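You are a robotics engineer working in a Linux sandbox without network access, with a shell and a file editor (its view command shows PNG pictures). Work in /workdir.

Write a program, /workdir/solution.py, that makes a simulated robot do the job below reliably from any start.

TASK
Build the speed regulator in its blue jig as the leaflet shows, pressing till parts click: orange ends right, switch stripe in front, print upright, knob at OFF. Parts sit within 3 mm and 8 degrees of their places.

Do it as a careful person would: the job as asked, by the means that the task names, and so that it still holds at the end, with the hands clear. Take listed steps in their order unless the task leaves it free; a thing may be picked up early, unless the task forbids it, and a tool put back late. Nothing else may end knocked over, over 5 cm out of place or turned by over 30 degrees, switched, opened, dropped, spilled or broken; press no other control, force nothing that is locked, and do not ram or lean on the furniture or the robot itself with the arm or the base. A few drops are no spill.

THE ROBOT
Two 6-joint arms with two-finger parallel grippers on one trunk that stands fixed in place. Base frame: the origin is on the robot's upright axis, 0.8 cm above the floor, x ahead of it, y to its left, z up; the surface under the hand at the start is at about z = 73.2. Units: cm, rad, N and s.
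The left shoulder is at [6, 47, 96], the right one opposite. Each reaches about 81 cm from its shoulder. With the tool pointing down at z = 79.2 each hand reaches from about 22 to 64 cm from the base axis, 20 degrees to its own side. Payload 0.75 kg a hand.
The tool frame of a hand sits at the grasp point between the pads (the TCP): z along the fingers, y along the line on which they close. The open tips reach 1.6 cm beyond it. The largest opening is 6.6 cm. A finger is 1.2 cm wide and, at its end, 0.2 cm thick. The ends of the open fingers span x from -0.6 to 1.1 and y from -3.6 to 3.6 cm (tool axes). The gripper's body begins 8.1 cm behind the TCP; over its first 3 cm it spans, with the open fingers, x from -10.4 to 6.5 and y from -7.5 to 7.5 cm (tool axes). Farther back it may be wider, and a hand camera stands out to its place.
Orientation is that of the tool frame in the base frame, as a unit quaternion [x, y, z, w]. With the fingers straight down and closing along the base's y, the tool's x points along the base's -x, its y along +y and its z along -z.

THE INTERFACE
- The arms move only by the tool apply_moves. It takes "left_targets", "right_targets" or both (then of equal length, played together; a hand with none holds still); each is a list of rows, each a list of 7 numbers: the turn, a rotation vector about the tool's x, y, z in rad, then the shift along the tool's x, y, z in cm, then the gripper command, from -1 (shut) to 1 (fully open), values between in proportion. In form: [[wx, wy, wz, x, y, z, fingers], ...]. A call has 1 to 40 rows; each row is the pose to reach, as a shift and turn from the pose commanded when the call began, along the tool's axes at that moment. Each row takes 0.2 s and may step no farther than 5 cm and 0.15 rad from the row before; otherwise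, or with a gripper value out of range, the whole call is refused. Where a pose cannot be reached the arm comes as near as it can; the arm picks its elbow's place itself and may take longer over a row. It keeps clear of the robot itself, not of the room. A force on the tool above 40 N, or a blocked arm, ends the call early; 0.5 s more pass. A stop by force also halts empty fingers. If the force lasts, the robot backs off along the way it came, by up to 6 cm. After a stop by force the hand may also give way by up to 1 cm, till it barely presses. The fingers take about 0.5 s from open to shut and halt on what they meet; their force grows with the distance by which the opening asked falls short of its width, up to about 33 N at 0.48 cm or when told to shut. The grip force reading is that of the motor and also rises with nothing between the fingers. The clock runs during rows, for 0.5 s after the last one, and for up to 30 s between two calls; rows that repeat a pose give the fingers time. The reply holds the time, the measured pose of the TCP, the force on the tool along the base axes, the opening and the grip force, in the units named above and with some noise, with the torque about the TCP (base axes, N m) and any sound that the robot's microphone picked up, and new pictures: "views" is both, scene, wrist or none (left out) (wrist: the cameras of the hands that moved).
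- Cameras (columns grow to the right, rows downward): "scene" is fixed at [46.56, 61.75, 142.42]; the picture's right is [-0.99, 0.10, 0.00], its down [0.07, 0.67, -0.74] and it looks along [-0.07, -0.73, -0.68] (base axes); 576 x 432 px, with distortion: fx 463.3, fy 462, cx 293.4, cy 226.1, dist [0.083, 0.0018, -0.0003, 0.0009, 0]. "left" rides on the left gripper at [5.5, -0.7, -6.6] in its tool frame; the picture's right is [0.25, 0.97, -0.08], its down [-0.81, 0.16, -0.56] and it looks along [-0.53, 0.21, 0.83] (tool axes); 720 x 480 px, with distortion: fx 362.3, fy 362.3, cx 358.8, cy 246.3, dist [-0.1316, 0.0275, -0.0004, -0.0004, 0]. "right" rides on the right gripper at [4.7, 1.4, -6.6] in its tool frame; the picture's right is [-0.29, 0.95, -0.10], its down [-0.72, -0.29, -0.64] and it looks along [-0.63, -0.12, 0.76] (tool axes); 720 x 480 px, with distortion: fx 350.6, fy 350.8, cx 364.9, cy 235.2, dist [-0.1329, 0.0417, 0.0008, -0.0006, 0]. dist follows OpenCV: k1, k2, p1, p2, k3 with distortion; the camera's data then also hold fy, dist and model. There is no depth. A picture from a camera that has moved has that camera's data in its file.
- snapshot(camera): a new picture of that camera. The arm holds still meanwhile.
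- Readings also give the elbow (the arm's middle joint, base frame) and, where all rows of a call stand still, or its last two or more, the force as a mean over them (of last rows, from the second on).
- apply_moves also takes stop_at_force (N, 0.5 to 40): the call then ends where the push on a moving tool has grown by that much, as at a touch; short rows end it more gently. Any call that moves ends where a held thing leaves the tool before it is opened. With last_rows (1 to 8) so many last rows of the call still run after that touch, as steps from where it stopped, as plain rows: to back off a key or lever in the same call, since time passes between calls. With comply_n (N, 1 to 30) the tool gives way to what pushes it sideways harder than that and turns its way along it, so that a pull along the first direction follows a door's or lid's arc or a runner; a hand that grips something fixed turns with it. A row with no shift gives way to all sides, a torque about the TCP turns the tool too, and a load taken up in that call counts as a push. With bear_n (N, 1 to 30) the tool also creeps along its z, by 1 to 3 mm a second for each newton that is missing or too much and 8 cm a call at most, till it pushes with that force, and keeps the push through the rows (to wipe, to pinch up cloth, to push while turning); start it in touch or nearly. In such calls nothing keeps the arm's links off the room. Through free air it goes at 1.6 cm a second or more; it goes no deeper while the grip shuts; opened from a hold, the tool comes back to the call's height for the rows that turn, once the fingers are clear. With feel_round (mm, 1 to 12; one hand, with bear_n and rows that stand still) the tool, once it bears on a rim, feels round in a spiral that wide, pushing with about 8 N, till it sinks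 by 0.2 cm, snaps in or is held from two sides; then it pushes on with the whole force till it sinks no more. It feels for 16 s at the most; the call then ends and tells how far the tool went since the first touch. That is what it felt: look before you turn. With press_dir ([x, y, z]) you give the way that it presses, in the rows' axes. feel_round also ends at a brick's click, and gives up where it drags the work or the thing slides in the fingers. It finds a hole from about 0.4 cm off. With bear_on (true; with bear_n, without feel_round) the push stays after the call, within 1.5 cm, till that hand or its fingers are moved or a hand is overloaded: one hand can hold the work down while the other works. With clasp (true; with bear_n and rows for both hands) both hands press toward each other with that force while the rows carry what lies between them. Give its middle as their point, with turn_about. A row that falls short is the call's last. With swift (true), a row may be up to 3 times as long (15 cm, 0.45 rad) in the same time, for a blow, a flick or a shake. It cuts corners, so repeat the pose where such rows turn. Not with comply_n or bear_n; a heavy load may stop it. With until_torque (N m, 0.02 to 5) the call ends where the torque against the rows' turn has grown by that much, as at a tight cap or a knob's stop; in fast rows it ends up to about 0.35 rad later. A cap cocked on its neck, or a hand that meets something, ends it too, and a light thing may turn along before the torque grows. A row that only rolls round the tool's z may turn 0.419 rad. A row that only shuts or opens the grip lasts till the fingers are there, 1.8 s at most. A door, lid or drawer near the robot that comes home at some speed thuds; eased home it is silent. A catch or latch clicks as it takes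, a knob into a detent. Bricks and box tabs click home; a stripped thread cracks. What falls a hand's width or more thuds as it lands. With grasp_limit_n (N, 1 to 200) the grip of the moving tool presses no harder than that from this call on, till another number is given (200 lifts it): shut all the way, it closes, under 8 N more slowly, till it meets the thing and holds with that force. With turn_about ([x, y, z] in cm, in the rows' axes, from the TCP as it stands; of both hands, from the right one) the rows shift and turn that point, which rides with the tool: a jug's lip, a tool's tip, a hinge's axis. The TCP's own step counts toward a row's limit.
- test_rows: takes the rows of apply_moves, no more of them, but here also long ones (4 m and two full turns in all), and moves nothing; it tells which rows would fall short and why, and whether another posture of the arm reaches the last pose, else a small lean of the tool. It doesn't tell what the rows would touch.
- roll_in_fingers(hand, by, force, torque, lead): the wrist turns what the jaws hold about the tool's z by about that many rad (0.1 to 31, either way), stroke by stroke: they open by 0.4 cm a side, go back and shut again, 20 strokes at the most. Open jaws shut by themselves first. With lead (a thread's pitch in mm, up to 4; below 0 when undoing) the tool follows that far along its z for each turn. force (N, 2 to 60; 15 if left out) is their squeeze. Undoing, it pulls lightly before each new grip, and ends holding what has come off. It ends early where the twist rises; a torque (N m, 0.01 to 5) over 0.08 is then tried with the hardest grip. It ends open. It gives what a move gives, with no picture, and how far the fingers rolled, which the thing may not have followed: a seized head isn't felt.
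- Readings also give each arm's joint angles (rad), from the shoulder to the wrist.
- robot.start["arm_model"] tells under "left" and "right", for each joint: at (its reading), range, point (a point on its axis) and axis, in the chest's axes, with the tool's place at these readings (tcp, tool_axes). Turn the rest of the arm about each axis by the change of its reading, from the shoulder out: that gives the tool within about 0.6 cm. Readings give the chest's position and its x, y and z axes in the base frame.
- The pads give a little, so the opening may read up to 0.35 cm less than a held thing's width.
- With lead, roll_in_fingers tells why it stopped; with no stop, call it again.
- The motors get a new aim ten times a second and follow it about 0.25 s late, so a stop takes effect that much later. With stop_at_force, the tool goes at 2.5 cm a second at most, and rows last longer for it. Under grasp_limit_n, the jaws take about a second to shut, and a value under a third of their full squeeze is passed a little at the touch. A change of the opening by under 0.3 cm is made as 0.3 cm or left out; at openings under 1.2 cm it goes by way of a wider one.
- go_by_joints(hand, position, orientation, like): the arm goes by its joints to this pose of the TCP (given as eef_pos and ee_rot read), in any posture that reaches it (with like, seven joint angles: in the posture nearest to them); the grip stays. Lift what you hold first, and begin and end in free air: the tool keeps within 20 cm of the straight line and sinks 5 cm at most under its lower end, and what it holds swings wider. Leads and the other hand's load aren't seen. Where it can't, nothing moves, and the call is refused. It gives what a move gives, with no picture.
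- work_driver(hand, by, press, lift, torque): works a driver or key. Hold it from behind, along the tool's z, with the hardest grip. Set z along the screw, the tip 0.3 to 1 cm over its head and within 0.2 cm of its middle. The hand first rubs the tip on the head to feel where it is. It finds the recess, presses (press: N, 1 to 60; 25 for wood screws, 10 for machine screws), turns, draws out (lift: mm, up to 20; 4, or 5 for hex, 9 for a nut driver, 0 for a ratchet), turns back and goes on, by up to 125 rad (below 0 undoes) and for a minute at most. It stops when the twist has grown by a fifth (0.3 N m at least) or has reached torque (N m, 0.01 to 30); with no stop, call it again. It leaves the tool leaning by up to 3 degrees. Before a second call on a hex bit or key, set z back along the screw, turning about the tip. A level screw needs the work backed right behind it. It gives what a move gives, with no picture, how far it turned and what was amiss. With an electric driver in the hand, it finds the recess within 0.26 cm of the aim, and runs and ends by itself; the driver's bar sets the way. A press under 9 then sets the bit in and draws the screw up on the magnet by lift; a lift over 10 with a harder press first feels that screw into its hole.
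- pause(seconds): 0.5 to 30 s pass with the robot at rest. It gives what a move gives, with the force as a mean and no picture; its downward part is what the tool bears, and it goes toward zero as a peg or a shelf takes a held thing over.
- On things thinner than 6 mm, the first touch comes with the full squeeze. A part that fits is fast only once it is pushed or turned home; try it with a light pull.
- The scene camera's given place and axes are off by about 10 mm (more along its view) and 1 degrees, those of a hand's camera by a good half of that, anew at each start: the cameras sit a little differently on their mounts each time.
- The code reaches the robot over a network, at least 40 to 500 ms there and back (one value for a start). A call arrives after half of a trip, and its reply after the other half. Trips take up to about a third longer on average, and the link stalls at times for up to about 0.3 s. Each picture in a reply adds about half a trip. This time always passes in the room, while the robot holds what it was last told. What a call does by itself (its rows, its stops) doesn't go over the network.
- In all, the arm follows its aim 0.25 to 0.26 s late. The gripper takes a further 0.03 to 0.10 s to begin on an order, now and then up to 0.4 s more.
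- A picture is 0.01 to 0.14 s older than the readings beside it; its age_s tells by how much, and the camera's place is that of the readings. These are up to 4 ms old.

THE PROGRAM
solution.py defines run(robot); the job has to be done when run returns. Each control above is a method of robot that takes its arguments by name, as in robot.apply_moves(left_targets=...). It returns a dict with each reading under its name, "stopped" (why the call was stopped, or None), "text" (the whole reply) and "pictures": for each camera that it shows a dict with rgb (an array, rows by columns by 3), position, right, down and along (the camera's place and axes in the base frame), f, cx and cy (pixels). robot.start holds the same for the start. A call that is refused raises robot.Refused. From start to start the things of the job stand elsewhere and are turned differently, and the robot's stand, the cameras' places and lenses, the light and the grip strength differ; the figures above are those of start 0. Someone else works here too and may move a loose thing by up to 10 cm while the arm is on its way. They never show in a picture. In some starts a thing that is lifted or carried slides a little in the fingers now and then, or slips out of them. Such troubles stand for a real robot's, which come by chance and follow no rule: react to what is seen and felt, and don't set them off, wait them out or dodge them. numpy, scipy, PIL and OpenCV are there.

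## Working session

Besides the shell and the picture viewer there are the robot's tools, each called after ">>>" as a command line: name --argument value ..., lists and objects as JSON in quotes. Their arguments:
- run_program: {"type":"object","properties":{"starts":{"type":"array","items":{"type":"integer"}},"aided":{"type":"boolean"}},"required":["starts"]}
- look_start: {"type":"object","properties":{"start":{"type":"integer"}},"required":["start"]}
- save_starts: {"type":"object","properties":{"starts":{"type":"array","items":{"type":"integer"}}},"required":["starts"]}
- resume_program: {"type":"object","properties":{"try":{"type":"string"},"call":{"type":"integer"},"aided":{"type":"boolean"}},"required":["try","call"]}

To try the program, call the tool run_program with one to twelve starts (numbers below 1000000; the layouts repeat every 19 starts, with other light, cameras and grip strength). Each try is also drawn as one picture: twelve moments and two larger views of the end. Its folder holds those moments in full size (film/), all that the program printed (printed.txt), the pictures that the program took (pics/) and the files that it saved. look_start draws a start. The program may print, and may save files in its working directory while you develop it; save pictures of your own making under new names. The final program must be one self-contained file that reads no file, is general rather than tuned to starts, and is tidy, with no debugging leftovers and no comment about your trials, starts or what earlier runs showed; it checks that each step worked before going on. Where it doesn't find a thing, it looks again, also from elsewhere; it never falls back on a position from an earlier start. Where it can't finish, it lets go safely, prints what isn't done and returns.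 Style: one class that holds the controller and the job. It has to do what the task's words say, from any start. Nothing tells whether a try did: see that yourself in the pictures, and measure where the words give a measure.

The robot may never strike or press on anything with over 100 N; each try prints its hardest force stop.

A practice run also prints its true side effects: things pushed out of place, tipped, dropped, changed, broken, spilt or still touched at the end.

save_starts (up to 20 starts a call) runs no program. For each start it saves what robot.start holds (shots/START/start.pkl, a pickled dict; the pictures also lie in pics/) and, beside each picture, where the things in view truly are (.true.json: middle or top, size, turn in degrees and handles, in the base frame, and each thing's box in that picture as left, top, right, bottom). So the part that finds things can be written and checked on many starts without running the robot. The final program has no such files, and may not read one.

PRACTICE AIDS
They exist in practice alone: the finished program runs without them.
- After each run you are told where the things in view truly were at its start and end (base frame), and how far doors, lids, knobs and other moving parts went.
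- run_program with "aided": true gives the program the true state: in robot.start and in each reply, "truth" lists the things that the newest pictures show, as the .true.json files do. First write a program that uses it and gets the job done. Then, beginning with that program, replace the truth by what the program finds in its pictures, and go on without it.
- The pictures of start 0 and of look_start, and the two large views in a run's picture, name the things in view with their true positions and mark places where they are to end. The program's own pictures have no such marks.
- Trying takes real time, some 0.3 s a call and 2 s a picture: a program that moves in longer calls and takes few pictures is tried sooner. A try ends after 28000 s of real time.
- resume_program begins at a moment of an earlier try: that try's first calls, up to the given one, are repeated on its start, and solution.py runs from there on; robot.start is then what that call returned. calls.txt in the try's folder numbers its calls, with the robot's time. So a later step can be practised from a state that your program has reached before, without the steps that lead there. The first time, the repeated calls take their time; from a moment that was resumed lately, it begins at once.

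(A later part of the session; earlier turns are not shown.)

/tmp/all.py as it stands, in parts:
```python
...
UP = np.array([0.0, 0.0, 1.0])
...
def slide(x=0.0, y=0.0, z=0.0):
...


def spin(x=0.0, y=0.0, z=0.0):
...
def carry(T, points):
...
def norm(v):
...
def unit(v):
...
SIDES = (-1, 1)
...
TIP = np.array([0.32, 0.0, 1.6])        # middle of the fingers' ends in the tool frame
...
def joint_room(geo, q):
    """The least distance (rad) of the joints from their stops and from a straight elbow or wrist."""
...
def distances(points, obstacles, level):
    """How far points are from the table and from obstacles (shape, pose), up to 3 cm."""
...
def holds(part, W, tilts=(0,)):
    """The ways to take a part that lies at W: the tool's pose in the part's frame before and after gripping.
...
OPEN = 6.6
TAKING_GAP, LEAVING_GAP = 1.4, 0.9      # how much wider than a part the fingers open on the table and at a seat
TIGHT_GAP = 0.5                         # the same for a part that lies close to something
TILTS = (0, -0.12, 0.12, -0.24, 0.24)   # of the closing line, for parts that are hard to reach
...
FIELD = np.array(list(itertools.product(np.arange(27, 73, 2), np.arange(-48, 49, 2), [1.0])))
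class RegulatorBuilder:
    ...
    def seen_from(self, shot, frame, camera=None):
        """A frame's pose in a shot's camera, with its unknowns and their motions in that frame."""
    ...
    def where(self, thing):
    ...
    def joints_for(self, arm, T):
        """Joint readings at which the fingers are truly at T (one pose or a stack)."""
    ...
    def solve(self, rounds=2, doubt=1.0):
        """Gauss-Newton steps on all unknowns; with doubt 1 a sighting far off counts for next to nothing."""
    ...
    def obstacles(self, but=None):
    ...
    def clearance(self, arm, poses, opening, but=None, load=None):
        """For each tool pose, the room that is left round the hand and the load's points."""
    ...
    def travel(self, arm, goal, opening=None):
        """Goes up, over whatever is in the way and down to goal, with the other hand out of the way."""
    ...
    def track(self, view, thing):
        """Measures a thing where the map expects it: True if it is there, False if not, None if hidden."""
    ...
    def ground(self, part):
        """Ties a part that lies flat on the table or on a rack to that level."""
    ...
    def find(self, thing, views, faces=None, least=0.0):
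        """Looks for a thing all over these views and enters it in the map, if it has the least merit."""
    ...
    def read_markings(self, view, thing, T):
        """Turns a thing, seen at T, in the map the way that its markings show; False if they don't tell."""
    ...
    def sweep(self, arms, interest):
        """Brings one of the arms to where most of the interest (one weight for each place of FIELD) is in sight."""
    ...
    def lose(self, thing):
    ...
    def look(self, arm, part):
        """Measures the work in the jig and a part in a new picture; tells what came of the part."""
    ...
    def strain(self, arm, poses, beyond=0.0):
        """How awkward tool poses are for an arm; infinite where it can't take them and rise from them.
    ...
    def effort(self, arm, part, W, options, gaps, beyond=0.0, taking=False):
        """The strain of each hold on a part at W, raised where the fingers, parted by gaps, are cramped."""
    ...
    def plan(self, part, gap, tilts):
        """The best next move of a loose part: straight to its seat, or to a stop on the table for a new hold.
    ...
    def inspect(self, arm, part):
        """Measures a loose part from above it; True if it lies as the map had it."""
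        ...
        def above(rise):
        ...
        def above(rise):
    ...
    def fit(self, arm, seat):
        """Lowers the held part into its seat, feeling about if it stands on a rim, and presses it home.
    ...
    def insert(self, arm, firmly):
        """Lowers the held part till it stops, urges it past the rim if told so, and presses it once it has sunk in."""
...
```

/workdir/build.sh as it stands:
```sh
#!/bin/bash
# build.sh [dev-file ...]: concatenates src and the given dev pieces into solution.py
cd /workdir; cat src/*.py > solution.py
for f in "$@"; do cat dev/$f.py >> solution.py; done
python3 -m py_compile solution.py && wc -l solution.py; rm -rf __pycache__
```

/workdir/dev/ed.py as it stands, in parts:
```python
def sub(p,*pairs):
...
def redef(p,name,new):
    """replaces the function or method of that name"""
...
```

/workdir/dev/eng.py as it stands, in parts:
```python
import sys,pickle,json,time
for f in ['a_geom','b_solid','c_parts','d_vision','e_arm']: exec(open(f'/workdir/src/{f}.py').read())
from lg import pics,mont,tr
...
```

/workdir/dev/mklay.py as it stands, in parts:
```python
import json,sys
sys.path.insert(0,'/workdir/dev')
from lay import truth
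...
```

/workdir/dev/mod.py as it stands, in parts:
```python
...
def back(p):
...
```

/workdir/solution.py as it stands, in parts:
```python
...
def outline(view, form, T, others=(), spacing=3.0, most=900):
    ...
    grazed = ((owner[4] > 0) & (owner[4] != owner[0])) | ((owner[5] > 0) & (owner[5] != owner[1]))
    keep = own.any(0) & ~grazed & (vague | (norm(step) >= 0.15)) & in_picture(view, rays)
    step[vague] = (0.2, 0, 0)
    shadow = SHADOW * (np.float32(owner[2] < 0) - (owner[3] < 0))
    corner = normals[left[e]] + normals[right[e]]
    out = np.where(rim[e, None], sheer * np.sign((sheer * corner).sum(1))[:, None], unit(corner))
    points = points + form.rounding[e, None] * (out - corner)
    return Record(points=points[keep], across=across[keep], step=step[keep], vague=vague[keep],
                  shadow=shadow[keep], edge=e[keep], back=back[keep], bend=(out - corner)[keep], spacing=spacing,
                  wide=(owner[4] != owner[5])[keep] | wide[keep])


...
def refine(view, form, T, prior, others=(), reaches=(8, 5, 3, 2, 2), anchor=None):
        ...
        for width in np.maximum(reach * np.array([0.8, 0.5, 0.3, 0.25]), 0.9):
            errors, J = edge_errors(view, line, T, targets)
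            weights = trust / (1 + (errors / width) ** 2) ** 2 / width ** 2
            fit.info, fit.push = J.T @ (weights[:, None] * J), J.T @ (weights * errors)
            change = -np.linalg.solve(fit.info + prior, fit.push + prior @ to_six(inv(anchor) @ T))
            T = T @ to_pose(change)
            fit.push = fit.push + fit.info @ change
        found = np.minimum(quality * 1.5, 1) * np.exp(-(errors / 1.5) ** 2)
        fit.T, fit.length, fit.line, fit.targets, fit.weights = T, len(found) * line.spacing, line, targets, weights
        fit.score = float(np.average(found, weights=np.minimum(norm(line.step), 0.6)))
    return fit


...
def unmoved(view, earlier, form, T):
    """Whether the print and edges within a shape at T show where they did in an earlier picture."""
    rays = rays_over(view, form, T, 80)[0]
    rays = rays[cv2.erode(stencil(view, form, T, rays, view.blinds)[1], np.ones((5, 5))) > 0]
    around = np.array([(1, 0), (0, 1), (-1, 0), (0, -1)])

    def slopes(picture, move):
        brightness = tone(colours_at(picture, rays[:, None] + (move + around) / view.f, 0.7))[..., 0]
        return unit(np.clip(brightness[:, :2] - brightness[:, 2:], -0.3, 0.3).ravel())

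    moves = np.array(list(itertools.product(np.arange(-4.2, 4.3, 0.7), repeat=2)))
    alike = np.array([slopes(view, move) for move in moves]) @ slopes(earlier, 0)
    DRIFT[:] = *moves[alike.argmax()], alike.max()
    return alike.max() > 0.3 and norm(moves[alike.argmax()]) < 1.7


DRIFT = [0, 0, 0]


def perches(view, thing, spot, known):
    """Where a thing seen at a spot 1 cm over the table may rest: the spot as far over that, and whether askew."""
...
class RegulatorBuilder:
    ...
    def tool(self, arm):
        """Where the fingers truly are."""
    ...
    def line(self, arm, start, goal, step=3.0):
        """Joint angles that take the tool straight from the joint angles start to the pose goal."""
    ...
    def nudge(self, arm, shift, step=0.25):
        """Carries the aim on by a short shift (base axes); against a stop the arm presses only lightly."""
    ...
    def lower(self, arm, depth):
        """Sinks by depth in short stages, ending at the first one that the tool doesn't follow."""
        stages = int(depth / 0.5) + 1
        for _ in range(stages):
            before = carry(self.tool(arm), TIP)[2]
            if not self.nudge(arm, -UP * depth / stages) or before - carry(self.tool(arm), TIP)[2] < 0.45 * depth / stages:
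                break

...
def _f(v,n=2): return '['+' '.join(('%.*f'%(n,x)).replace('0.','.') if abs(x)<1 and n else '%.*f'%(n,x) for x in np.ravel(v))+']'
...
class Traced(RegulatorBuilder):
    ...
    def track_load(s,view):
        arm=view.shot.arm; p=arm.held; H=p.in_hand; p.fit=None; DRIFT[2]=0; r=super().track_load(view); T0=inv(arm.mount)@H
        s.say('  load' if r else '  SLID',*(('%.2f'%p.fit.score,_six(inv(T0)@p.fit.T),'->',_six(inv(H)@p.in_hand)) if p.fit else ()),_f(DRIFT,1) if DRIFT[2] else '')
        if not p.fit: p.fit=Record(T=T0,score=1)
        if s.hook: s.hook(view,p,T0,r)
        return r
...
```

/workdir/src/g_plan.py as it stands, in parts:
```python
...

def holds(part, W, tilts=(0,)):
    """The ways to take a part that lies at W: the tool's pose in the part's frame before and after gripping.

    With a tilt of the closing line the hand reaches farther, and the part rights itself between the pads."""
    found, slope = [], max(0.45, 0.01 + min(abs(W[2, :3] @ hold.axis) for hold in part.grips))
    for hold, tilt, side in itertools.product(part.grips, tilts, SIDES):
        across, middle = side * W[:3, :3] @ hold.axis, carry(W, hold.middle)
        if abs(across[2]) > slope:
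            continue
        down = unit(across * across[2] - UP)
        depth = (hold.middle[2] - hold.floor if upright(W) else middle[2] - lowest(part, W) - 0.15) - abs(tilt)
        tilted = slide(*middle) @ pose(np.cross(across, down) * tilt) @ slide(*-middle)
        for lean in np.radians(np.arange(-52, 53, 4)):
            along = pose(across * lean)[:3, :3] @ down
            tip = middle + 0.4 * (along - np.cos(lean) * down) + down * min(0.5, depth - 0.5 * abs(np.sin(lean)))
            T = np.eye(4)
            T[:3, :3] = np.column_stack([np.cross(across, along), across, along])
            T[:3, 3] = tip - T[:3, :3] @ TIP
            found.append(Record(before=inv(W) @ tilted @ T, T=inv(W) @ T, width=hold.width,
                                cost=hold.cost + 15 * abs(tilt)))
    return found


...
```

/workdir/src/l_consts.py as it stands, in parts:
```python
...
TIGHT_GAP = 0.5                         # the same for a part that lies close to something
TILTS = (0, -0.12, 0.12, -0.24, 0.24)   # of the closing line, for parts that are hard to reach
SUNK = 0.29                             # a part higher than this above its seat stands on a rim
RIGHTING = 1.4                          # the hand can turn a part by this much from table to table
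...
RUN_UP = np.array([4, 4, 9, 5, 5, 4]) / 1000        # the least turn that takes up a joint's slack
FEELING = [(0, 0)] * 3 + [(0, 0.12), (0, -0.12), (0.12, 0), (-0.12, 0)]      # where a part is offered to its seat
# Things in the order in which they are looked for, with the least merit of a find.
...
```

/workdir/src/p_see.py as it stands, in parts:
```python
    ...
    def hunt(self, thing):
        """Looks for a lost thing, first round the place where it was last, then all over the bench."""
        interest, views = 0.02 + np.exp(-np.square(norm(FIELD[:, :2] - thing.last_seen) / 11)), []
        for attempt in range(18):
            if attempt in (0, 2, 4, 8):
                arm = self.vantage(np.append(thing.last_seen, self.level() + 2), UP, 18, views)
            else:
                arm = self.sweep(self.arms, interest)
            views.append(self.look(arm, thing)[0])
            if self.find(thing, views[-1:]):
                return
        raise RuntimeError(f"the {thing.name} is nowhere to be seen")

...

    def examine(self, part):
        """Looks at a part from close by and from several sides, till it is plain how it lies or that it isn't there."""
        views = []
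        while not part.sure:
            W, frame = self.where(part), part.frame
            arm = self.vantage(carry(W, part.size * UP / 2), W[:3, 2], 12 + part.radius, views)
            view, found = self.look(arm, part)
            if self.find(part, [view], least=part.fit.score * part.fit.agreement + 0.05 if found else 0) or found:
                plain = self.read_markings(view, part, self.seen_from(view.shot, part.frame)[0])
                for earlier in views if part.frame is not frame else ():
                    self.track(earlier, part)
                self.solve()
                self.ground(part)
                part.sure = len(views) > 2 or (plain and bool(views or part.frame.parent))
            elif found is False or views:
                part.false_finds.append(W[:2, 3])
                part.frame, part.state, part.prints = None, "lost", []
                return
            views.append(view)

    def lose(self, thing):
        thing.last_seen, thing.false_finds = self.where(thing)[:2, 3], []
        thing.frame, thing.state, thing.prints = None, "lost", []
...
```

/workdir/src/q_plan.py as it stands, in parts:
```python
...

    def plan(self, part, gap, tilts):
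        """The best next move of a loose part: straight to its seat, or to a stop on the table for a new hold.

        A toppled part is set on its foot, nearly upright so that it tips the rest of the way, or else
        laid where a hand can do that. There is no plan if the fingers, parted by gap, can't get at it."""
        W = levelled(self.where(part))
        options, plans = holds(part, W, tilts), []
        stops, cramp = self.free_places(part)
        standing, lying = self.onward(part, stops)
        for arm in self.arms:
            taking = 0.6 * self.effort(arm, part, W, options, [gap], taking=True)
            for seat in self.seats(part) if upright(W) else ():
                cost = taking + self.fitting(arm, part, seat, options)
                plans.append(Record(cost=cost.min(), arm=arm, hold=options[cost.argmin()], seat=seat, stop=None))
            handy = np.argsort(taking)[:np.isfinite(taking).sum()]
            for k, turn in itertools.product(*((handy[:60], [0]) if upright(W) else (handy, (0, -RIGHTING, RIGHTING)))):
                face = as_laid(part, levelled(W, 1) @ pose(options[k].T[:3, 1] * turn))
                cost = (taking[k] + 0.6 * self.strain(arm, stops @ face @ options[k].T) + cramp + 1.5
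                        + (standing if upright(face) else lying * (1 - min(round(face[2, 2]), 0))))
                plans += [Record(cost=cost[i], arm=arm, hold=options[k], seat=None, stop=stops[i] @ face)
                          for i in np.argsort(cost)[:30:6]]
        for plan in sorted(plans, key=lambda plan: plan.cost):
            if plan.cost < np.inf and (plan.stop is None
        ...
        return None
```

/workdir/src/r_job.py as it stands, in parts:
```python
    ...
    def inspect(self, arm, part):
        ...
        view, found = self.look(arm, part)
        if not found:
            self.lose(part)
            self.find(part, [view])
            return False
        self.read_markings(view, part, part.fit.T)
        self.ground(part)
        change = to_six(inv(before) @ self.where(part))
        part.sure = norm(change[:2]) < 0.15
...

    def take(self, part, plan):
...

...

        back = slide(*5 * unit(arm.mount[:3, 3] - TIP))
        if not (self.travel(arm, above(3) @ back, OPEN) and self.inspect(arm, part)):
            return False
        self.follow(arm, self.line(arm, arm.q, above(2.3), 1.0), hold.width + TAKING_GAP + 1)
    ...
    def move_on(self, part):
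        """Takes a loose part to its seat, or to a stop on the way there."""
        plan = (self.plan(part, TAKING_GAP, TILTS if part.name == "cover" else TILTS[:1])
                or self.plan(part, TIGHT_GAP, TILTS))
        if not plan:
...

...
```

```bash
cd /workdir; cp -r src /tmp/src_027; cat > /tmp/e.py <<'EOF'
import sys; sys.path.insert(0,'/workdir/dev')
from ed import *
redef('p_see','vantage','''
    def vantage(self, thing, point, facing, distance, views):
        """Brings a hand's camera to about that distance from a thing's point and tells which hand.

        It looks from the facing side, past other things and from elsewhere than the earlier views."""
        choices = []
        for arm in self.arms:
            eye = arm.mount[:3, 3]
            poses = np.array([slide(*point) @ spin(z=heading) @ spin(y=np.pi + lean)
                              @ slide(*-eye - unit(TIP - eye) * (distance + more))
                              for heading in np.arange(0, 6.2, 0.35) for lean in np.arange(-0.6, 0.5, 0.2)
                              for more in (0, 3)])
            sights = unit((poses @ arm.mount)[:, :3, 3] - point)
            gaps = distances(point + sights[:, None] * np.arange(1, 6, 0.5)[:, None], self.obstacles(thing), -np.inf)
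            cost = 0.02 * self.strain(arm, poses) - np.minimum(sights @ facing, 0.8) + 0.15 * arm.parked
            cost += sum(np.exp(10 * (sights @ unit(view.camera[:3, 3] - point) - 1)) for view in views)
            cost += 2 * np.maximum(1.5 - self.clearance(arm, poses, OPEN), 0) + np.resize([0, 0.05], len(poses))
            cost += np.clip(0.7 - gaps.min(1), 0, 1)
            choices.append((cost.min(), arm, poses[cost.argmin()]))
        cost, arm, T = min(choices, key=lambda choice: choice[0])
        if cost == np.inf:
            return self.sweep(self.arms, np.exp(-norm(FIELD[:, :2] - point[:2]) / 3))
        self.travel(arm, T, OPEN)
        return arm
''')
redef('p_see','examine','''
    def examine(self, part):
        """Looks at a part from close by and from several sides, till it is plain how it lies or that it isn't there."""
        views, sighted = [], False
        while not part.sure:
            W, frame = self.where(part), part.frame
            arm = self.vantage(part, carry(W, part.size * UP / 2), W[:3, 2], 12 + part.radius, views)
            view, found = self.look(arm, part)
            if self.find(part, [view], least=part.fit.score * part.fit.agreement + 0.05 if found else 0) or found:
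                plain = self.read_markings(view, part, self.seen_from(view.shot, part.frame)[0])
                for earlier in views if part.frame is not frame else ():
                    self.track(earlier, part)
                self.solve()
                self.ground(part)
                part.sure, sighted = plain and bool(sighted or part.frame.parent), True
            elif found is False or (views and not sighted):
                part.false_finds.append(W[:2, 3])
                part.frame, part.state, part.prints = None, "lost", []
                return
            views.append(view)
            part.sure = part.sure or len(views) > 3
''')
sub('p_see','arm = self.vantage(np.append(thing.last_seen','arm = self.vantage(thing, np.append(thing.last_seen')
sub('r_job','''        if not found:
            self.lose(part)
            self.find(part, [view])
            return False
''','''        if not found:
            if found is False:
                self.lose(part)
            self.find(part, [view])
            part.sure = False
            return False
''','''        back = slide(*5 * unit(arm.mount[:3, 3] - TIP))
        if not (self.travel(arm, above(3) @ back, OPEN) and self.inspect(arm, part)):
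''','''        farther = np.array([above(3) @ slide(*back * unit(arm.mount[:3, 3] - TIP)) for back in range(5, -1, -1)])
        outlook = farther[np.minimum(joint_room(arm.geo, self.joints_for(arm, farther)), 0).argmax()]
        if not (self.travel(arm, outlook, OPEN) and self.inspect(arm, part)):
''','''self.plan(part, TAKING_GAP, TILTS if part.name == "cover" else TILTS[:1])
                or self.plan(part, TIGHT_GAP, TILTS))''','''self.plan(part, TAKING_GAP, EASINGS[:5 if part.name == "cover" else 1])
                or self.plan(part, TIGHT_GAP, EASINGS))''')
sub('g_plan','def holds(part, W, tilts=(0,)):','def holds(part, W, easings=((0, 0),)):',
'''    With a tilt of the closing line the hand reaches farther, and the part rights itself between the pads."""''',
'''    Each easing is a tilt of the closing line, with which the hand reaches farther and the part rights itself
    between the pads, and a lift of the fingertips over what lies next to the part."""''',
'for hold, tilt, side in itertools.product(part.grips, tilts, SIDES):','for hold, (tilt, lift), side in itertools.product(part.grips, easings, SIDES):',
'''            tip = middle + 0.4 * (along - np.cos(lean) * down) + down * min(0.5, depth - 0.5 * abs(np.sin(lean)))
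''','''            below = min(0.5, depth - 0.5 * abs(np.sin(lean))) - lift
            tip = middle + 0.4 * along + (below - 0.4 * np.cos(lean)) * down
''','cost=hold.cost + 15 * abs(tilt)))','cost=hold.cost + 15 * abs(tilt) + 8 * lift))')
sub('l_consts','TILTS = (0, -0.12, 0.12, -0.24, 0.24)   # of the closing line, for parts that are hard to reach\n','',
'FEELING = [','EASINGS = [(0, 0), (-0.12, 0), (0.12, 0), (-0.24, 0), (0.24, 0), (0, 0.25), (0, 0.5)]     # see holds\nFEELING = [')
sub('q_plan','def plan(self, part, gap, tilts):','def plan(self, part, gap, easings):','holds(part, W, tilts), []','holds(part, W, easings), []',
'self.effort(arm, part, W, options, [gap], taking=True)','self.effort(arm, part, W, options, (0, gap), taking=True)')
EOF
python3 /tmp/e.py; ./build.sh rec dbg; cat dev/pt3.py dev/pt2.py; cat dev/eng2.py
```

```text
2026 solution.py
"""planner chains on all layouts with random level, offsets and moved parts"""
from pt import *
rng=np.random.default_rng(int(sys.argv[1])); dz=float(sys.argv[2]); mv=float(sys.argv[3])
for k in map(int,sys.argv[4:] or range(19)):
    b=world(k); out=[]; t0=time.time()
    for a in b.arms:
        b.x[a.base.at[5]]=b.level()-dz; b.x[a.base.at[3]]=float(os.environ.get("DX",0)); b.x[a.offsets]=rng.normal(size=6)*(.015,.015,.015,.04,.04,.04)*mv
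    for kd in PARTS:
        part=b.things[kd.name]; s=kd.name[:3]+':'
        for a in b.arms: a.setbacks=[]
        for i in range(6):
            p=b.plan(part,TAKING_GAP,TILTS if part.name=="cover" else TILTS[:1]) or b.plan(part,TIGHT_GAP,TILTS)
            if not p: s+='FAIL'; break
            tip=carry(p.hold.T,TIP)
            s+='%s%d'%(p.arm.name[0].upper(),round(np.degrees(np.arcsin(p.hold.T[2,0]))))+('(w%.1f,x%.0f%s)'%(p.hold.width,tip[0],'' if np.allclose(p.hold.T,p.hold.before) else ',t') if p.hold.cost or p.hold.width<2 else '')
            if p.stop is None:
                r=joint_room(p.arm.geo,b.joints_for(p.arm,b.where(b.things[part.base])@p.seat@p.hold.T)+PRESS_REACH)
                s+='!%.3f'%r if r<0 else ''; break
            b.lay(part,p.stop); s+='>'; p.arm.setbacks.append(p.stop@p.hold.T)
        else: s+='LOOP'
        b.lay(part,b.where(b.things[part.base])@part.seat); out.append(s)
    print(k,' '.join(out),'%.0fs'%(time.time()-t0),flush=True)
"""planner on toppled parts"""
from pt import *
rng=np.random.default_rng(int(sys.argv[1]))
for k in rng.permutation(19)[:int(sys.argv[2])]:
    b=world(k); t0=time.time(); out=[]
    for kd in PARTS:
        part=b.things[kd.name]
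        if kd.small:
            st=b.free_places(part)[0]; face=[f for f,_ in kd.faces[1:]]+[spin(x=np.pi)]*bool(kd.rolls); i=rng.integers(len(face)) if rng.random()<.5 else 0
            W=resting(kd.form,face[i],rng.random()*6.28,st[rng.integers(len(st))][:3,3]+(rng.random()*2,0,0)); b.lay(part,W); s='%s%d(%.0f,%.0f):'%(kd.name[:2],i,*W[:2,3])
            for i in range(6):
                p=b.plan(part,TAKING_GAP,TILTS[:1]) or b.plan(part,TIGHT_GAP,TILTS)
                if not p: s+='FAIL'; break
                s+='%s%d'%(p.arm.name[0].upper(),round(np.degrees(np.arcsin((b.where(part)@p.hold.T)[2,0]))))
                if p.stop is None: break
                s+='/%d%s '%(round(np.degrees(np.arcsin((p.stop@p.hold.T)[2,0]))),'^' if p.stop[2,2]>.9 else '_')
                S=levelled(p.stop,.4); b.lay(part,slide(z=b.level()-lowest(part,S))@S)
            out.append(s)
        b.lay(part,b.where(b.things[part.base])@part.seat)
    print(k,' | '.join(out),'%.0fs'%(time.time()-t0),flush=True)
import sys,pickle,json,time,glob,os
for f in sorted(glob.glob('/workdir/src/*.py')): pass
exec(compile(''.join(open(f).read() for f in sorted(glob.glob('/workdir/src/*.py'))),'/tmp/all.py','exec'))
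open('/tmp/all.py','w').write(''.join(open(f).read() for f in sorted(glob.glob('/workdir/src/*.py'))))
from lg import mont
cv2.setNumThreads(1)
np.set_printoptions(precision=3,suppress=True,linewidth=170)
def rundir(r): return sorted(glob.glob('/workdir/runs/'+(r if '_' in r else '*_start'+r)))[-1]
def load(r):
    L=[]
    with open(rundir(r)+'/log.pkl','rb') as f:
        while True:
            try: L.append(pickle.load(f))
            except EOFError: return L
def dec(rep):
    r=dict(rep); r['pictures']={h:dict(c,rgb=cv2.imdecode(c['rgb'],1)) for h,c in rep['pictures'].items()}; return r
class End(BaseException): pass
class Replay:
    class Refused(Exception): pass
    def __init__(s,r,upto=None):
        s.L=load(r)[:upto]; s.n=0; s.start=s.last=dec(s.L[0][2]); s.truth={t['name']:t for t in s.start.get('truth') or []}
    def __getattr__(s,name):
        def call(**kw):
            s.n+=1
            if s.n>=len(s.L): raise End('log over')
            if s.L[s.n][0]!=name or set(kw)!=set(s.L[s.n][1]): raise End('diverged at %d: %s vs %s'%(s.n,name,s.L[s.n][0]))
            s.last=rep=dec(s.L[s.n][2])
            for t in rep.get('truth') or []: s.truth[t['name']]=t
            return rep
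        return call
def draw(v,items,sc=2,box=None,others=(),pad=12):
    pts=[]
    for k,(form,T) in enumerate(items):
        l=outline(v,form,T,list(others)+[i for j,i in enumerate(items) if j!=k],spacing=3,most=3000); pts.append(pixels(v,rays_to(carry(T,l.points))))
    P=np.vstack(pts)
    if box is None:
        lo=np.maximum(P.min(0)-pad,0).astype(int); hi=np.minimum(P.max(0)+pad,v.size).astype(int)
    else: lo,hi=np.array(box[:2]),np.array(box[2:])
    if sc>20: sc=sc/max(hi-lo)
    im=cv2.resize(np.float32(v.rgb[lo[1]:hi[1],lo[0]:hi[0]]),None,fx=sc,fy=sc,interpolation=cv2.INTER_CUBIC)
    im=np.ascontiguousarray((255*(im.clip(0,255)/255)**.75).astype('uint8'))
    for k,P in enumerate(pts):
        for p in P: cv2.circle(im,tuple(int(x) for x in ((p-lo+.5)*sc-.5)*16),14,[(255,0,255),(255,255,0),(0,255,255),(255,0,0)][k%4],-1,cv2.LINE_AA,4)
    return im
KINDS={k.name:k for k in (JIG,*PARTS)}
_L={}
def logof(r):
    if r not in _L: _L.clear(); _L[r]=load(r)
    return _L[r]
def tracks(r): return pickle.load(open('/tmp/tr_%s.pkl'%r,'rb'))
def tview(r,t):
    v=as_view(dec(logof(r)[t['n']][2])['pictures'][t['hand']]); v.camera=t['camera']; v.up=v.camera[2,:3]
    v.blinds=[(fingers(t['width']),inv(t['mount']))]; v.known=[(KINDS[n].form,T) for n,T in t['others'].items() if T[2,3]>1]
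    return v
def bundle(make,par,free,obs,iters=6,sig=0.3,reaches=(3,2),verbose=True):
    """obs: list of Record(view,T,prior,anchor,others,arg). Fits shape parameters."""
    p0=dict(par)
    for it in range(iters):
        H=np.eye(len(free))/sig**2; g=H@np.array([par[k]-p0[k] for k in free]); cache={}
        for o in obs:
            key=getattr(o,'arg',None)
            if key not in cache:
                mk=(lambda p:make(Record(**p))) if key is None else (lambda p:make(Record(**p),key))
                cache[key]=(mk(par),[mk({**par,k:par[k]+1e-4}) for k in free])
            form,dforms=cache[key]
            f=refine(o.view,form,o.T,o.prior,o.others,reaches,o.anchor); o.T=f.T; o.fit=f
            if f.score<0.35: continue
            l=f.line; err,J=edge_errors(o.view,l,f.T,f.targets); w=f.weights
            def pts(s): E=s.edges[l.edge]; return s.corners[E[:,1]]*(1-l.back[:,None])+s.corners[E[:,0]]*l.back[:,None]+s.rounding[l.edge,None]*l.bend
            b0=pts(form); K=np.array([((pts(s)-b0)/1e-4*J[:,3:]).sum(1) for s in dforms]).T
            A=np.linalg.inv(J.T@(w[:,None]*J)+o.prior); Bm=K.T@(w[:,None]*J)
            H+=K.T@(w[:,None]*K)-Bm@A@Bm.T; g+=K.T@(w*err)-Bm@A@(J.T@(w*err)+o.prior@to_six(inv(o.anchor)@f.T))
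        d=-np.linalg.solve(H,g)
        for k,x in zip(free,d): par[k]=float(par[k]+x)
    sd=np.sqrt(np.diag(np.linalg.inv(H)))
    if verbose:
        print(' '.join('%s=%.3f(%.3f)'%(k,par[k],s) for k,s in zip(free,sd))); print('scores',np.round([o.fit.score for o in obs],2))
    return par
```

```bash
cd /workdir/dev; export OMP_NUM_THREADS=1 OPENBLAS_NUM_THREADS=1; sed -i 's/TILTS if part.name=="cover" else TILTS\[:1\]/EASINGS[:5 if part.name=="cover" else 1]/; s/TILTS/EASINGS/g' pt3.py pt2.py; head -30 pt.py; (timeout 500 python3 pt3.py 1 73.8 1 0 1 2 3 4 5 6 7 8 > /tmp/a.txt 2>&1 &) ; timeout 500 python3 pt3.py 2 73.8 1 9 10 11 12 13 14 15 16 17 18; cat /tmp/a.txt
```

```text
from eng2 import *
from laytab import LAY
NAMES={'regulator backplate':'backplate','circuit board':'board','rotary switch':'switch','regulator cover':'cover','regulator knob':'knob'}
def world(k):
    R=Record(start=pickle.load(open('/workdir/shots/%d/start.pkl'%k,'rb')))
    b=RegulatorBuilder(R); L=LAY[k]; z=L['jig'][2]-.5
    b.x[5]=z-TABLE_HEIGHT
    for n,v in L.items():
        if 'leaf' in n:
            a=np.radians(v[3]); b.leaflet=np.array([v[0]+9.7*np.sin(a),v[1]-9.7*np.cos(a),a]); continue
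        t=b.things[NAMES.get(n,n)]
        zz=v[2]-t.height/2; zz=z if zz<z+.25 else z+1.2
        b.lay(t,slide(v[0],v[1],zz)@spin(z=np.radians(v[3])))
        if zz>z+.5: b.racks.append((rack(t.size[0]),slide(z=-1.2)@b.where(t)))
    return b
if __name__=='__main__':
  for k in map(int,sys.argv[1:] or range(19)):
    b=world(k); out=[]; t0=time.time()
    for kd in PARTS:
        part=b.things[kd.name]; s=kd.name[:3]+':'
        for i in range(4):
            try: p=b.plan(part)
            except RuntimeError: s+='FAIL'; break
            W=b.where(part); tip=carry(p.hold.T,TIP)
            s+='%s%d'%(p.arm.name[0].upper(),round(np.degrees(np.arccos(-p.hold.T[2,2]))))+('(w%.1f,x%.0f%s)'%(p.hold.width,tip[0],'' if np.allclose(p.hold.T,p.hold.before) else ',t') if p.hold.cost or p.hold.width<2 else '')
            if p.stop is None: break
            b.lay(part,p.stop); s+='>'
        b.lay(part,b.where(b.things[part.base])@part.seat); out.append(s)
    print(k,' '.join(out),'%.0fs'%(time.time()-t0),flush=True)
9 bac:L8 boa:L16 yel:L0 red:L-20 blu:R4>L12 swi:R4>L8 cov:R8(w5.6,x-0,t)>L8 kno:R24 7s
10 bac:L8 boa:L16 yel:L20 red:R4(w0.9,x-0)>L-4 blu:R4(w1.1,x-0)>L12 swi:R4>L8 cov:R4(w5.6,x-0,t)>L8 kno:R32>L8 8s
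11 bac:L28 boa:L40 yel:L12 red:R4>L16 blu:R0(w1.1,x0)>L32 swi:R4>L24 cov:R20>L24 kno:R28 7s
12 bac:L-16(w0.6,x-5)>R16 boa:R16 yel:R28 red:R20 blu:R-12 swi:R16 cov:L4>R16 kno:R12 6s
13 bac:L28 boa:R16 yel:L16 red:R4>L20 blu:R-24 swi:R28 cov:L28 kno:R24 5s
14 bac:L32(w0.6,x-5)>R28 boa:L4>R12 yel:R40 red:R32 blu:R-20 swi:R24 cov:R24 kno:R16 5s
15 bac:R16 boa:L28(w1.0,x4)>R-4 yel:R24 red:R20 blu:R-8 swi:R12 cov:L4>R12 kno:R12 6s
16 bac:R8 boa:L24(w1.0,x4)>R0 yel:R20 red:R16 blu:R-4 swi:R8 cov:R32 kno:R-8 5s
17 bac:L12 boa:R36(w2.4,x-3)>L24 yel:R4>L4 red:R16>L4 blu:R0(w1.1,x0)>L16 swi:R4>L12 cov:L12 kno:L8 7s
18 bac:L12!-0.000 boa:R20>L28 yel:L4 red:R4(w0.9,x0)>L-8 blu:R4(w1.1,x-0)>L20 swi:R4>L12 cov:L12 kno:R4>L8 8s
0 bac:L-4>L24 boa:R24 yel:L12 red:R4>L16 blu:R0(w1.1,x-0)>L28 swi:R4>L20 cov:L20 kno:R24 7s
1 bac:L0 boa:L8 yel:L16 red:R12(w0.9,x-0)>L0 blu:L24 swi:R0>L0 cov:R20(w5.6,x2)>L0 kno:L-4 8s
2 bac:L4 boa:R28(w1.0,x4)>L4 yel:L4 red:L0 blu:R12(w1.1,x0)>L0 swi:R4>L4 cov:L4 kno:R20>L0 8s
3 bac:L-4 boa:L12 yel:L-16 red:R4(w0.9,x0)>L0 blu:L-8 swi:L28 cov:R24>L-4 kno:R28>L-4 8s
4 bac:L20(w5.6,x-2) boa:L40 yel:R0>L12 red:R28(w0.9,x-0)>L16 blu:L32 swi:R4>L24 cov:R4>L24 kno:L24 7s
5 bac:L4 boa:L4 yel:L4 red:R8(w0.9,x-0)>L0 blu:L-4 swi:R4>L4 cov:R24(w5.6,x-0,t)>L4 kno:L0 8s
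6 bac:L28 boa:L8(w1.0,x4)>R28 yel:R4>L12 red:R4(w0.9,x-0)>L16 blu:L32 swi:R4>L24 cov:R4>L24 kno:R24 7s
7 bac:L20(w0.6,x-5)>R4 boa:L0>R0 yel:R12 red:R8 blu:R4(w1.1,x-0)>R0 swi:R-4 cov:R8 kno:R-4 6s
8 bac:L20(w0.6,x-5)>R20 boa:L4>R12 yel:R32 red:R28 blu:R-16 swi:R20 cov:R20 kno:R16 5s
```

```bash
cd /workdir; cat > /tmp/e.py <<'EOF'
import sys; sys.path.insert(0,'/workdir/dev')
from ed import *
sub('f_find','    DRIFT[:] = *moves[alike.argmax()], alike.max()\n','','DRIFT = [0, 0, 0]\n\n\n','')
sub('d_vision','''                  shadow=shadow[keep], edge=e[keep], back=back[keep], bend=(out - corner)[keep], spacing=spacing,
                  wide=(owner[4] != owner[5])[keep] | wide[keep])''','''                  shadow=shadow[keep], edge=e[keep], wide=((owner[4] != owner[5]) | wide)[keep], spacing=spacing)''',
'fit.T, fit.length, fit.line, fit.targets, fit.weights = T, len(found) * line.spacing, line, targets, weights','fit.T, fit.length = T, len(found) * line.spacing')
sub('dev/dbg','DRIFT[2]=0; ','',",_f(DRIFT,1) if DRIFT[2] else '')",")")
sub('o_move','''        stages = int(depth / 0.5) + 1
        for _ in range(stages):
            before = carry(self.tool(arm), TIP)[2]
            if not self.nudge(arm, -UP * depth / stages) or before - carry(self.tool(arm), TIP)[2] < 0.45 * depth / stages:
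''','''        stages = int(depth / 0.5) + 1
        for stage in [depth / stages] * stages:
            before = carry(self.tool(arm), TIP)[2]
            if not self.nudge(arm, -stage * UP) or before - carry(self.tool(arm), TIP)[2] < 0.45 * stage:
''')
EOF
python3 /tmp/e.py; ./build.sh; awk 'length>120{print FILENAME": "FNR": "length}' solution.py; python3 -m pyflakes solution.py 2>&1 | head; ./build.sh rec dbg; rm -rf runs/019* runs/02[0-3]*
```

```text
1901 solution.py
python3.13: No module named pyflakes
2021 solution.py
```

>>> run_program --starts '[300,301,302,303,304,305,306,307,308,309,310,311]' --aided false

```text
start 300: the program ran to its end; ended at 658 s after 352 calls; force stops 0; side effects: none; picture: runs/028_start300/film.png
truly, at the start (base frame, cm): regulator backplate middle [55.2, -30.2, 75.4], turned 98.0 degrees; circuit board middle [63.2, 13.0, 76.7], turned -101.0 degrees; yellow capacitor middle [31.4, -4.8, 75.4], turned -120.0 degrees; red capacitor middle [38.4, -18.9, 75.5], turned -109.0 degrees; blue capacitor middle [48.0, -30.9, 75.6], turned 78.0 degrees; rotary switch middle [37.8, -31.4, 76.6], turned -121.0 degrees; regulator cover middle [41.0, 5.4, 75.8], turned 90.0 degrees; regulator knob middle [38.6, -24.9, 75.5], turned -120.0 degrees
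truly, at the end (base frame, cm): regulator backplate middle [52.5, -5.2, 76.4], turned -101.0 degrees; circuit board middle [52.5, -5.2, 77.2], turned -101.0 degrees; yellow capacitor middle [53.3, -1.6, 77.3], turned 79.0 degrees; red capacitor middle [53.0, -3.0, 77.4], turned 79.0 degrees; blue capacitor middle [52.1, -7.4, 77.5], turned 79.0 degrees; regulator cover middle [52.5, -5.2, 77.9], turned -101.0 degrees; regulator knob middle [52.5, -5.2, 80.2], turned -102.0 degrees
The speed regulator is built.
real 673 cpu 67 clicks 6

start 301: the program ran to its end; ended at 678 s after 318 calls; force stops 0; side effects: none; picture: runs/028_start301/film.png
truly, at the start (base frame, cm): regulator backplate middle [50.1, -27.0, 75.4], turned -101.0 degrees; circuit board middle [63.4, 11.9, 76.5], turned -110.0 degrees; yellow capacitor middle [43.7, -8.3, 75.4], turned -95.0 degrees; red capacitor middle [44.6, -35.3, 75.5], turned 81.0 degrees; blue capacitor middle [57.2, -29.6, 75.6], turned -94.0 degrees; rotary switch middle [33.8, -36.6, 76.6], turned -138.0 degrees; regulator cover middle [47.3, 8.6, 75.8], turned -136.0 degrees; regulator knob middle [37.5, -10.5, 75.5], turned -82.0 degrees
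truly, at the end (base frame, cm): regulator backplate middle [52.1, -7.2, 76.4], turned -104.0 degrees; circuit board middle [52.0, -7.3, 77.2], turned -104.0 degrees; blue capacitor middle [51.5, -9.4, 77.5], turned -104.0 degrees; regulator cover middle [52.1, -7.2, 77.9], turned -104.0 degrees; regulator knob middle [52.0, -7.3, 80.2], turned -105.0 degrees
The speed regulator is built.
real 686 cpu 63 clicks 6

start 302: the program ran to its end; ended at 737 s after 378 calls; force stops 0; side effects: none; picture: runs/028_start302/film.png
truly, at the start (base frame, cm): regulator backplate middle [57.8, 29.4, 75.5], turned 82.0 degrees; circuit board middle [64.4, -5.6, 74.4], turned 68.0 degrees; yellow capacitor middle [44.2, -7.3, 74.2], turned -123.0 degrees; red capacitor middle [60.3, -14.2, 74.3], turned 75.0 degrees; blue capacitor middle [59.1, -24.6, 74.4], turned 97.0 degrees; rotary switch middle [41.2, -21.2, 75.5], turned -65.0 degrees; regulator cover middle [38.2, 25.2, 74.7], turned -72.0 degrees; regulator knob middle [36.6, 1.4, 74.3], turned -77.0 degrees
truly, at the end (base frame, cm): regulator backplate middle [54.0, 8.4, 75.3], turned -85.0 degrees; regulator cover middle [54.0, 8.4, 76.8], turned -85.0 degrees; regulator knob middle [54.0, 8.5, 79.0], turned -86.0 degrees
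The speed regulator is built.
real 713 cpu 63 clicks 6

start 303: the program ran to its end; ended at 975 s after 512 calls; force stops 0; side effects: none; picture: runs/028_start303/film.png
truly, at the start (base frame, cm): regulator backplate middle [58.3, 27.1, 75.4], turned 102.0 degrees; circuit board middle [63.2, -13.9, 74.3], turned -104.0 degrees; yellow capacitor middle [36.4, -1.1, 74.2], turned 116.0 degrees; red capacitor middle [44.9, -9.1, 74.3], turned 94.0 degrees; blue capacitor middle [51.5, -22.6, 74.4], turned -80.0 degrees; rotary switch middle [45.5, -25.1, 75.4], turned -102.0 degrees; regulator cover middle [41.1, 15.2, 74.6], turned 72.0 degrees; regulator knob middle [59.1, -25.0, 74.3], turned -113.0 degrees
truly, at the end (base frame, cm): regulator backplate middle [52.5, 6.5, 75.2], turned -90.0 degrees; regulator cover middle [52.5, 6.5, 76.7], turned -90.0 degrees; regulator knob middle [52.5, 6.5, 79.0], turned -84.0 degrees
The speed regulator is built.
real 911 cpu 86 clicks 6

start 304: the program ran to its end; ended at 671 s after 354 calls; force stops 0; side effects: none; picture: runs/028_start304/film.png
truly, at the start (base frame, cm): regulator backplate middle [60.2, 21.3, 75.2], turned 80.0 degrees; circuit board middle [56.5, -15.7, 74.1], turned -116.0 degrees; yellow capacitor middle [34.0, -6.1, 74.0], turned -88.0 degrees; red capacitor middle [38.5, -13.0, 74.1], turned 60.0 degrees; blue capacitor middle [46.4, -32.3, 74.2], turned -65.0 degrees; rotary switch middle [37.7, -20.7, 75.2], turned -95.0 degrees; regulator cover middle [40.8, 21.1, 74.4], turned 73.0 degrees; regulator knob middle [48.1, -9.9, 74.1], turned -79.0 degrees
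truly, at the end (base frame, cm): regulator backplate middle [52.0, 3.2, 75.0], turned -94.0 degrees; rotary switch middle [52.1, 3.2, 77.1], turned -94.0 degrees; regulator cover middle [52.0, 3.2, 76.5], turned -94.0 degrees; regulator knob middle [52.1, 3.2, 78.8], turned -94.0 degrees
The speed regulator is built.
real 675 cpu 60 clicks 6

start 305: the program ran to its end; ended at 667 s after 366 calls; force stops 0; side effects: none; picture: runs/028_start305/film.png
truly, at the start (base frame, cm): regulator backplate middle [41.4, 36.6, 75.4], turned -94.0 degrees; circuit board middle [53.1, 34.5, 76.7], turned -86.0 degrees; yellow capacitor middle [46.0, -1.6, 75.3], turned -95.0 degrees; red capacitor middle [60.1, -13.2, 75.4], turned 111.0 degrees; blue capacitor middle [44.4, -7.1, 75.5], turned 98.0 degrees; rotary switch middle [56.4, -16.6, 76.6], turned -32.0 degrees; regulator cover middle [55.2, -4.0, 75.8], turned -92.0 degrees; regulator knob middle [37.7, -4.3, 75.4], turned -75.0 degrees
truly, at the end (base frame, cm): regulator backplate middle [51.3, 13.0, 76.4], turned -80.0 degrees; regulator cover middle [51.3, 13.0, 77.9], turned -80.0 degrees; regulator knob middle [51.3, 13.0, 80.1], turned -79.0 degrees
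The speed regulator is built.
real 687 cpu 68 clicks 6

start 306: the program ran to its end; ended at 606 s after 322 calls; force stops 0; side effects: none; picture: runs/028_start306/film.png
truly, at the start (base frame, cm): regulator backplate middle [52.5, 37.6, 75.0], turned 93.0 degrees; circuit board middle [58.8, -1.4, 73.9], turned -72.0 degrees; yellow capacitor middle [37.2, 3.6, 73.8], turned 73.0 degrees; red capacitor middle [42.5, 10.0, 73.9], turned 119.0 degrees; blue capacitor middle [57.3, -11.1, 74.0], turned -65.0 degrees; rotary switch middle [52.9, -15.5, 75.0], turned -104.0 degrees; regulator cover middle [36.4, 28.5, 74.2], turned 60.0 degrees; regulator knob middle [65.0, -18.2, 73.9], turned -88.0 degrees; regulator leaflet middle [76.6, 28.2, 86.3], turned -79.0 degrees
truly, at the end (base frame, cm): regulator backplate middle [51.8, 16.3, 74.8], turned -76.0 degrees; regulator cover middle [51.8, 16.3, 76.3], turned -76.0 degrees; regulator knob middle [51.9, 16.3, 78.6], turned -76.0 degrees
The speed regulator is built.
real 592 cpu 57 clicks 6

start 307: the program ran to its end; ended at 766 s after 345 calls; force stops 0; side effects: none; picture: runs/028_start307/film.png
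truly, at the start (base frame, cm): regulator backplate middle [33.9, 15.2, 74.8], turned -67.0 degrees; circuit board middle [58.1, 29.4, 75.9], turned -99.0 degrees; yellow capacitor middle [36.9, -9.1, 74.8], turned 116.0 degrees; red capacitor middle [42.6, -10.1, 74.9], turned 90.0 degrees; blue capacitor middle [43.5, 0.5, 75.0], turned -61.0 degrees; rotary switch middle [37.9, -13.9, 76.0], turned -57.0 degrees; regulator cover middle [57.5, -10.5, 75.2], turned -87.0 degrees; regulator knob middle [67.9, -18.8, 74.9], turned -72.0 degrees
truly, at the end (base frame, cm): regulator backplate middle [52.0, 10.5, 75.8], turned -85.0 degrees; regulator cover middle [52.0, 10.5, 77.3], turned -85.0 degrees; regulator knob middle [52.1, 10.5, 79.6], turned -85.0 degrees
The speed regulator is built.
real 716 cpu 65 clicks 6

start 308: the program ran to its end; ended at 771 s after 402 calls; force stops 0; side effects: none; picture: runs/028_start308/film.png
truly, at the start (base frame, cm): regulator backplate middle [39.7, 19.0, 74.0], turned -60.0 degrees; circuit board middle [60.2, 22.8, 75.3], turned -91.0 degrees; yellow capacitor middle [48.3, -8.5, 73.9], turned -125.0 degrees; red capacitor middle [65.8, -16.6, 74.0], turned 84.0 degrees; blue capacitor middle [32.6, -11.8, 74.1], turned -120.0 degrees; rotary switch middle [51.6, -26.7, 75.2], turned -100.0 degrees; regulator cover middle [55.4, -12.5, 74.4], turned -96.0 degrees; regulator knob middle [40.6, -11.4, 74.0], turned -65.0 degrees
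truly, at the end (base frame, cm): regulator backplate middle [52.8, 3.0, 75.0], turned -91.0 degrees; regulator cover middle [52.8, 3.0, 76.5], turned -91.0 degrees; regulator knob middle [52.8, 3.0, 78.7], turned -92.0 degrees
The speed regulator is built.
real 762 cpu 65 clicks 6

start 309: the program ran to its end; ended at 518 s after 295 calls; force stops 0; side effects: none; picture: runs/028_start309/film.png
truly, at the start (base frame, cm): regulator backplate middle [53.5, 35.2, 75.5], turned 108.0 degrees; circuit board middle [44.8, 37.7, 74.4], turned 102.0 degrees; yellow capacitor middle [37.7, 7.0, 74.3], turned -100.0 degrees; red capacitor middle [57.3, -12.2, 74.4], turned 102.0 degrees; blue capacitor middle [35.1, -4.4, 74.5], turned -83.0 degrees; rotary switch middle [47.8, -18.0, 75.5], turned -70.0 degrees; regulator cover middle [53.5, -2.4, 74.7], turned -76.0 degrees; regulator knob middle [43.7, 6.2, 74.4], turned -87.0 degrees; regulator leaflet middle [74.8, 20.8, 86.8], turned -92.0 degrees
truly, at the end (base frame, cm): regulator backplate middle [49.4, 13.5, 75.3], turned -79.0 degrees; regulator cover middle [49.4, 13.5, 76.8], turned -79.0 degrees; regulator knob middle [49.5, 13.4, 79.1], turned -78.0 degrees
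The speed regulator is built.
real 562 cpu 53 clicks 6

start 310: the program ran to its end; ended at 671 s after 359 calls; force stops 0; side effects: none; picture: runs/028_start310/film.png
truly, at the start (base frame, cm): regulator backplate middle [41.3, 25.7, 75.2], turned -63.0 degrees; circuit board middle [60.7, 21.1, 76.5], turned -100.0 degrees; yellow capacitor middle [40.0, -10.9, 75.1], turned 58.0 degrees; red capacitor middle [43.1, -15.9, 75.2], turned 122.0 degrees; blue capacitor middle [35.9, -9.5, 75.3], turned -119.0 degrees; rotary switch middle [43.2, -28.0, 76.4], turned -69.0 degrees; regulator cover middle [54.0, -15.3, 75.6], turned -74.0 degrees; regulator knob middle [66.8, -30.7, 75.2], turned -97.0 degrees
truly, at the end (base frame, cm): regulator backplate middle [52.4, 2.5, 76.2], turned -93.0 degrees; circuit board middle [52.5, 2.5, 77.0], turned -93.0 degrees; yellow capacitor middle [52.7, 6.2, 77.0], turned -94.0 degrees; red capacitor middle [52.6, 4.8, 77.1], turned -93.0 degrees; regulator cover middle [52.4, 2.5, 77.7], turned -94.0 degrees; regulator knob middle [52.5, 2.5, 79.9], turned -94.0 degrees
The speed regulator is built.
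real 680 cpu 60 clicks 6

start 311: the program ran to its end; ended at 736 s after 362 calls; force stops 0; side effects: none; picture: runs/028_start311/film.png
truly, at the start (base frame, cm): regulator backplate middle [64.0, 11.6, 76.8], turned -90.0 degrees; circuit board middle [47.9, 10.5, 75.8], turned -74.0 degrees; yellow capacitor middle [37.9, -22.9, 75.7], turned 60.0 degrees; red capacitor middle [48.8, -36.6, 75.8], turned -136.0 degrees; blue capacitor middle [51.9, -18.0, 75.9], turned -68.0 degrees; rotary switch middle [34.8, -34.9, 76.9], turned -83.0 degrees; regulator cover middle [62.4, -25.5, 76.1], turned -113.0 degrees; regulator knob middle [42.9, -22.4, 75.8], turned -111.0 degrees
truly, at the end (base frame, cm): regulator backplate middle [51.6, -8.6, 76.7], turned -104.0 degrees; circuit board middle [51.5, -8.6, 77.5], turned -104.0 degrees; regulator cover middle [51.6, -8.6, 78.3], turned -104.0 degrees; regulator knob middle [51.5, -8.6, 80.5], turned -102.0 degrees
The speed regulator is built.
real 746 cpu 65 clicks 6
```

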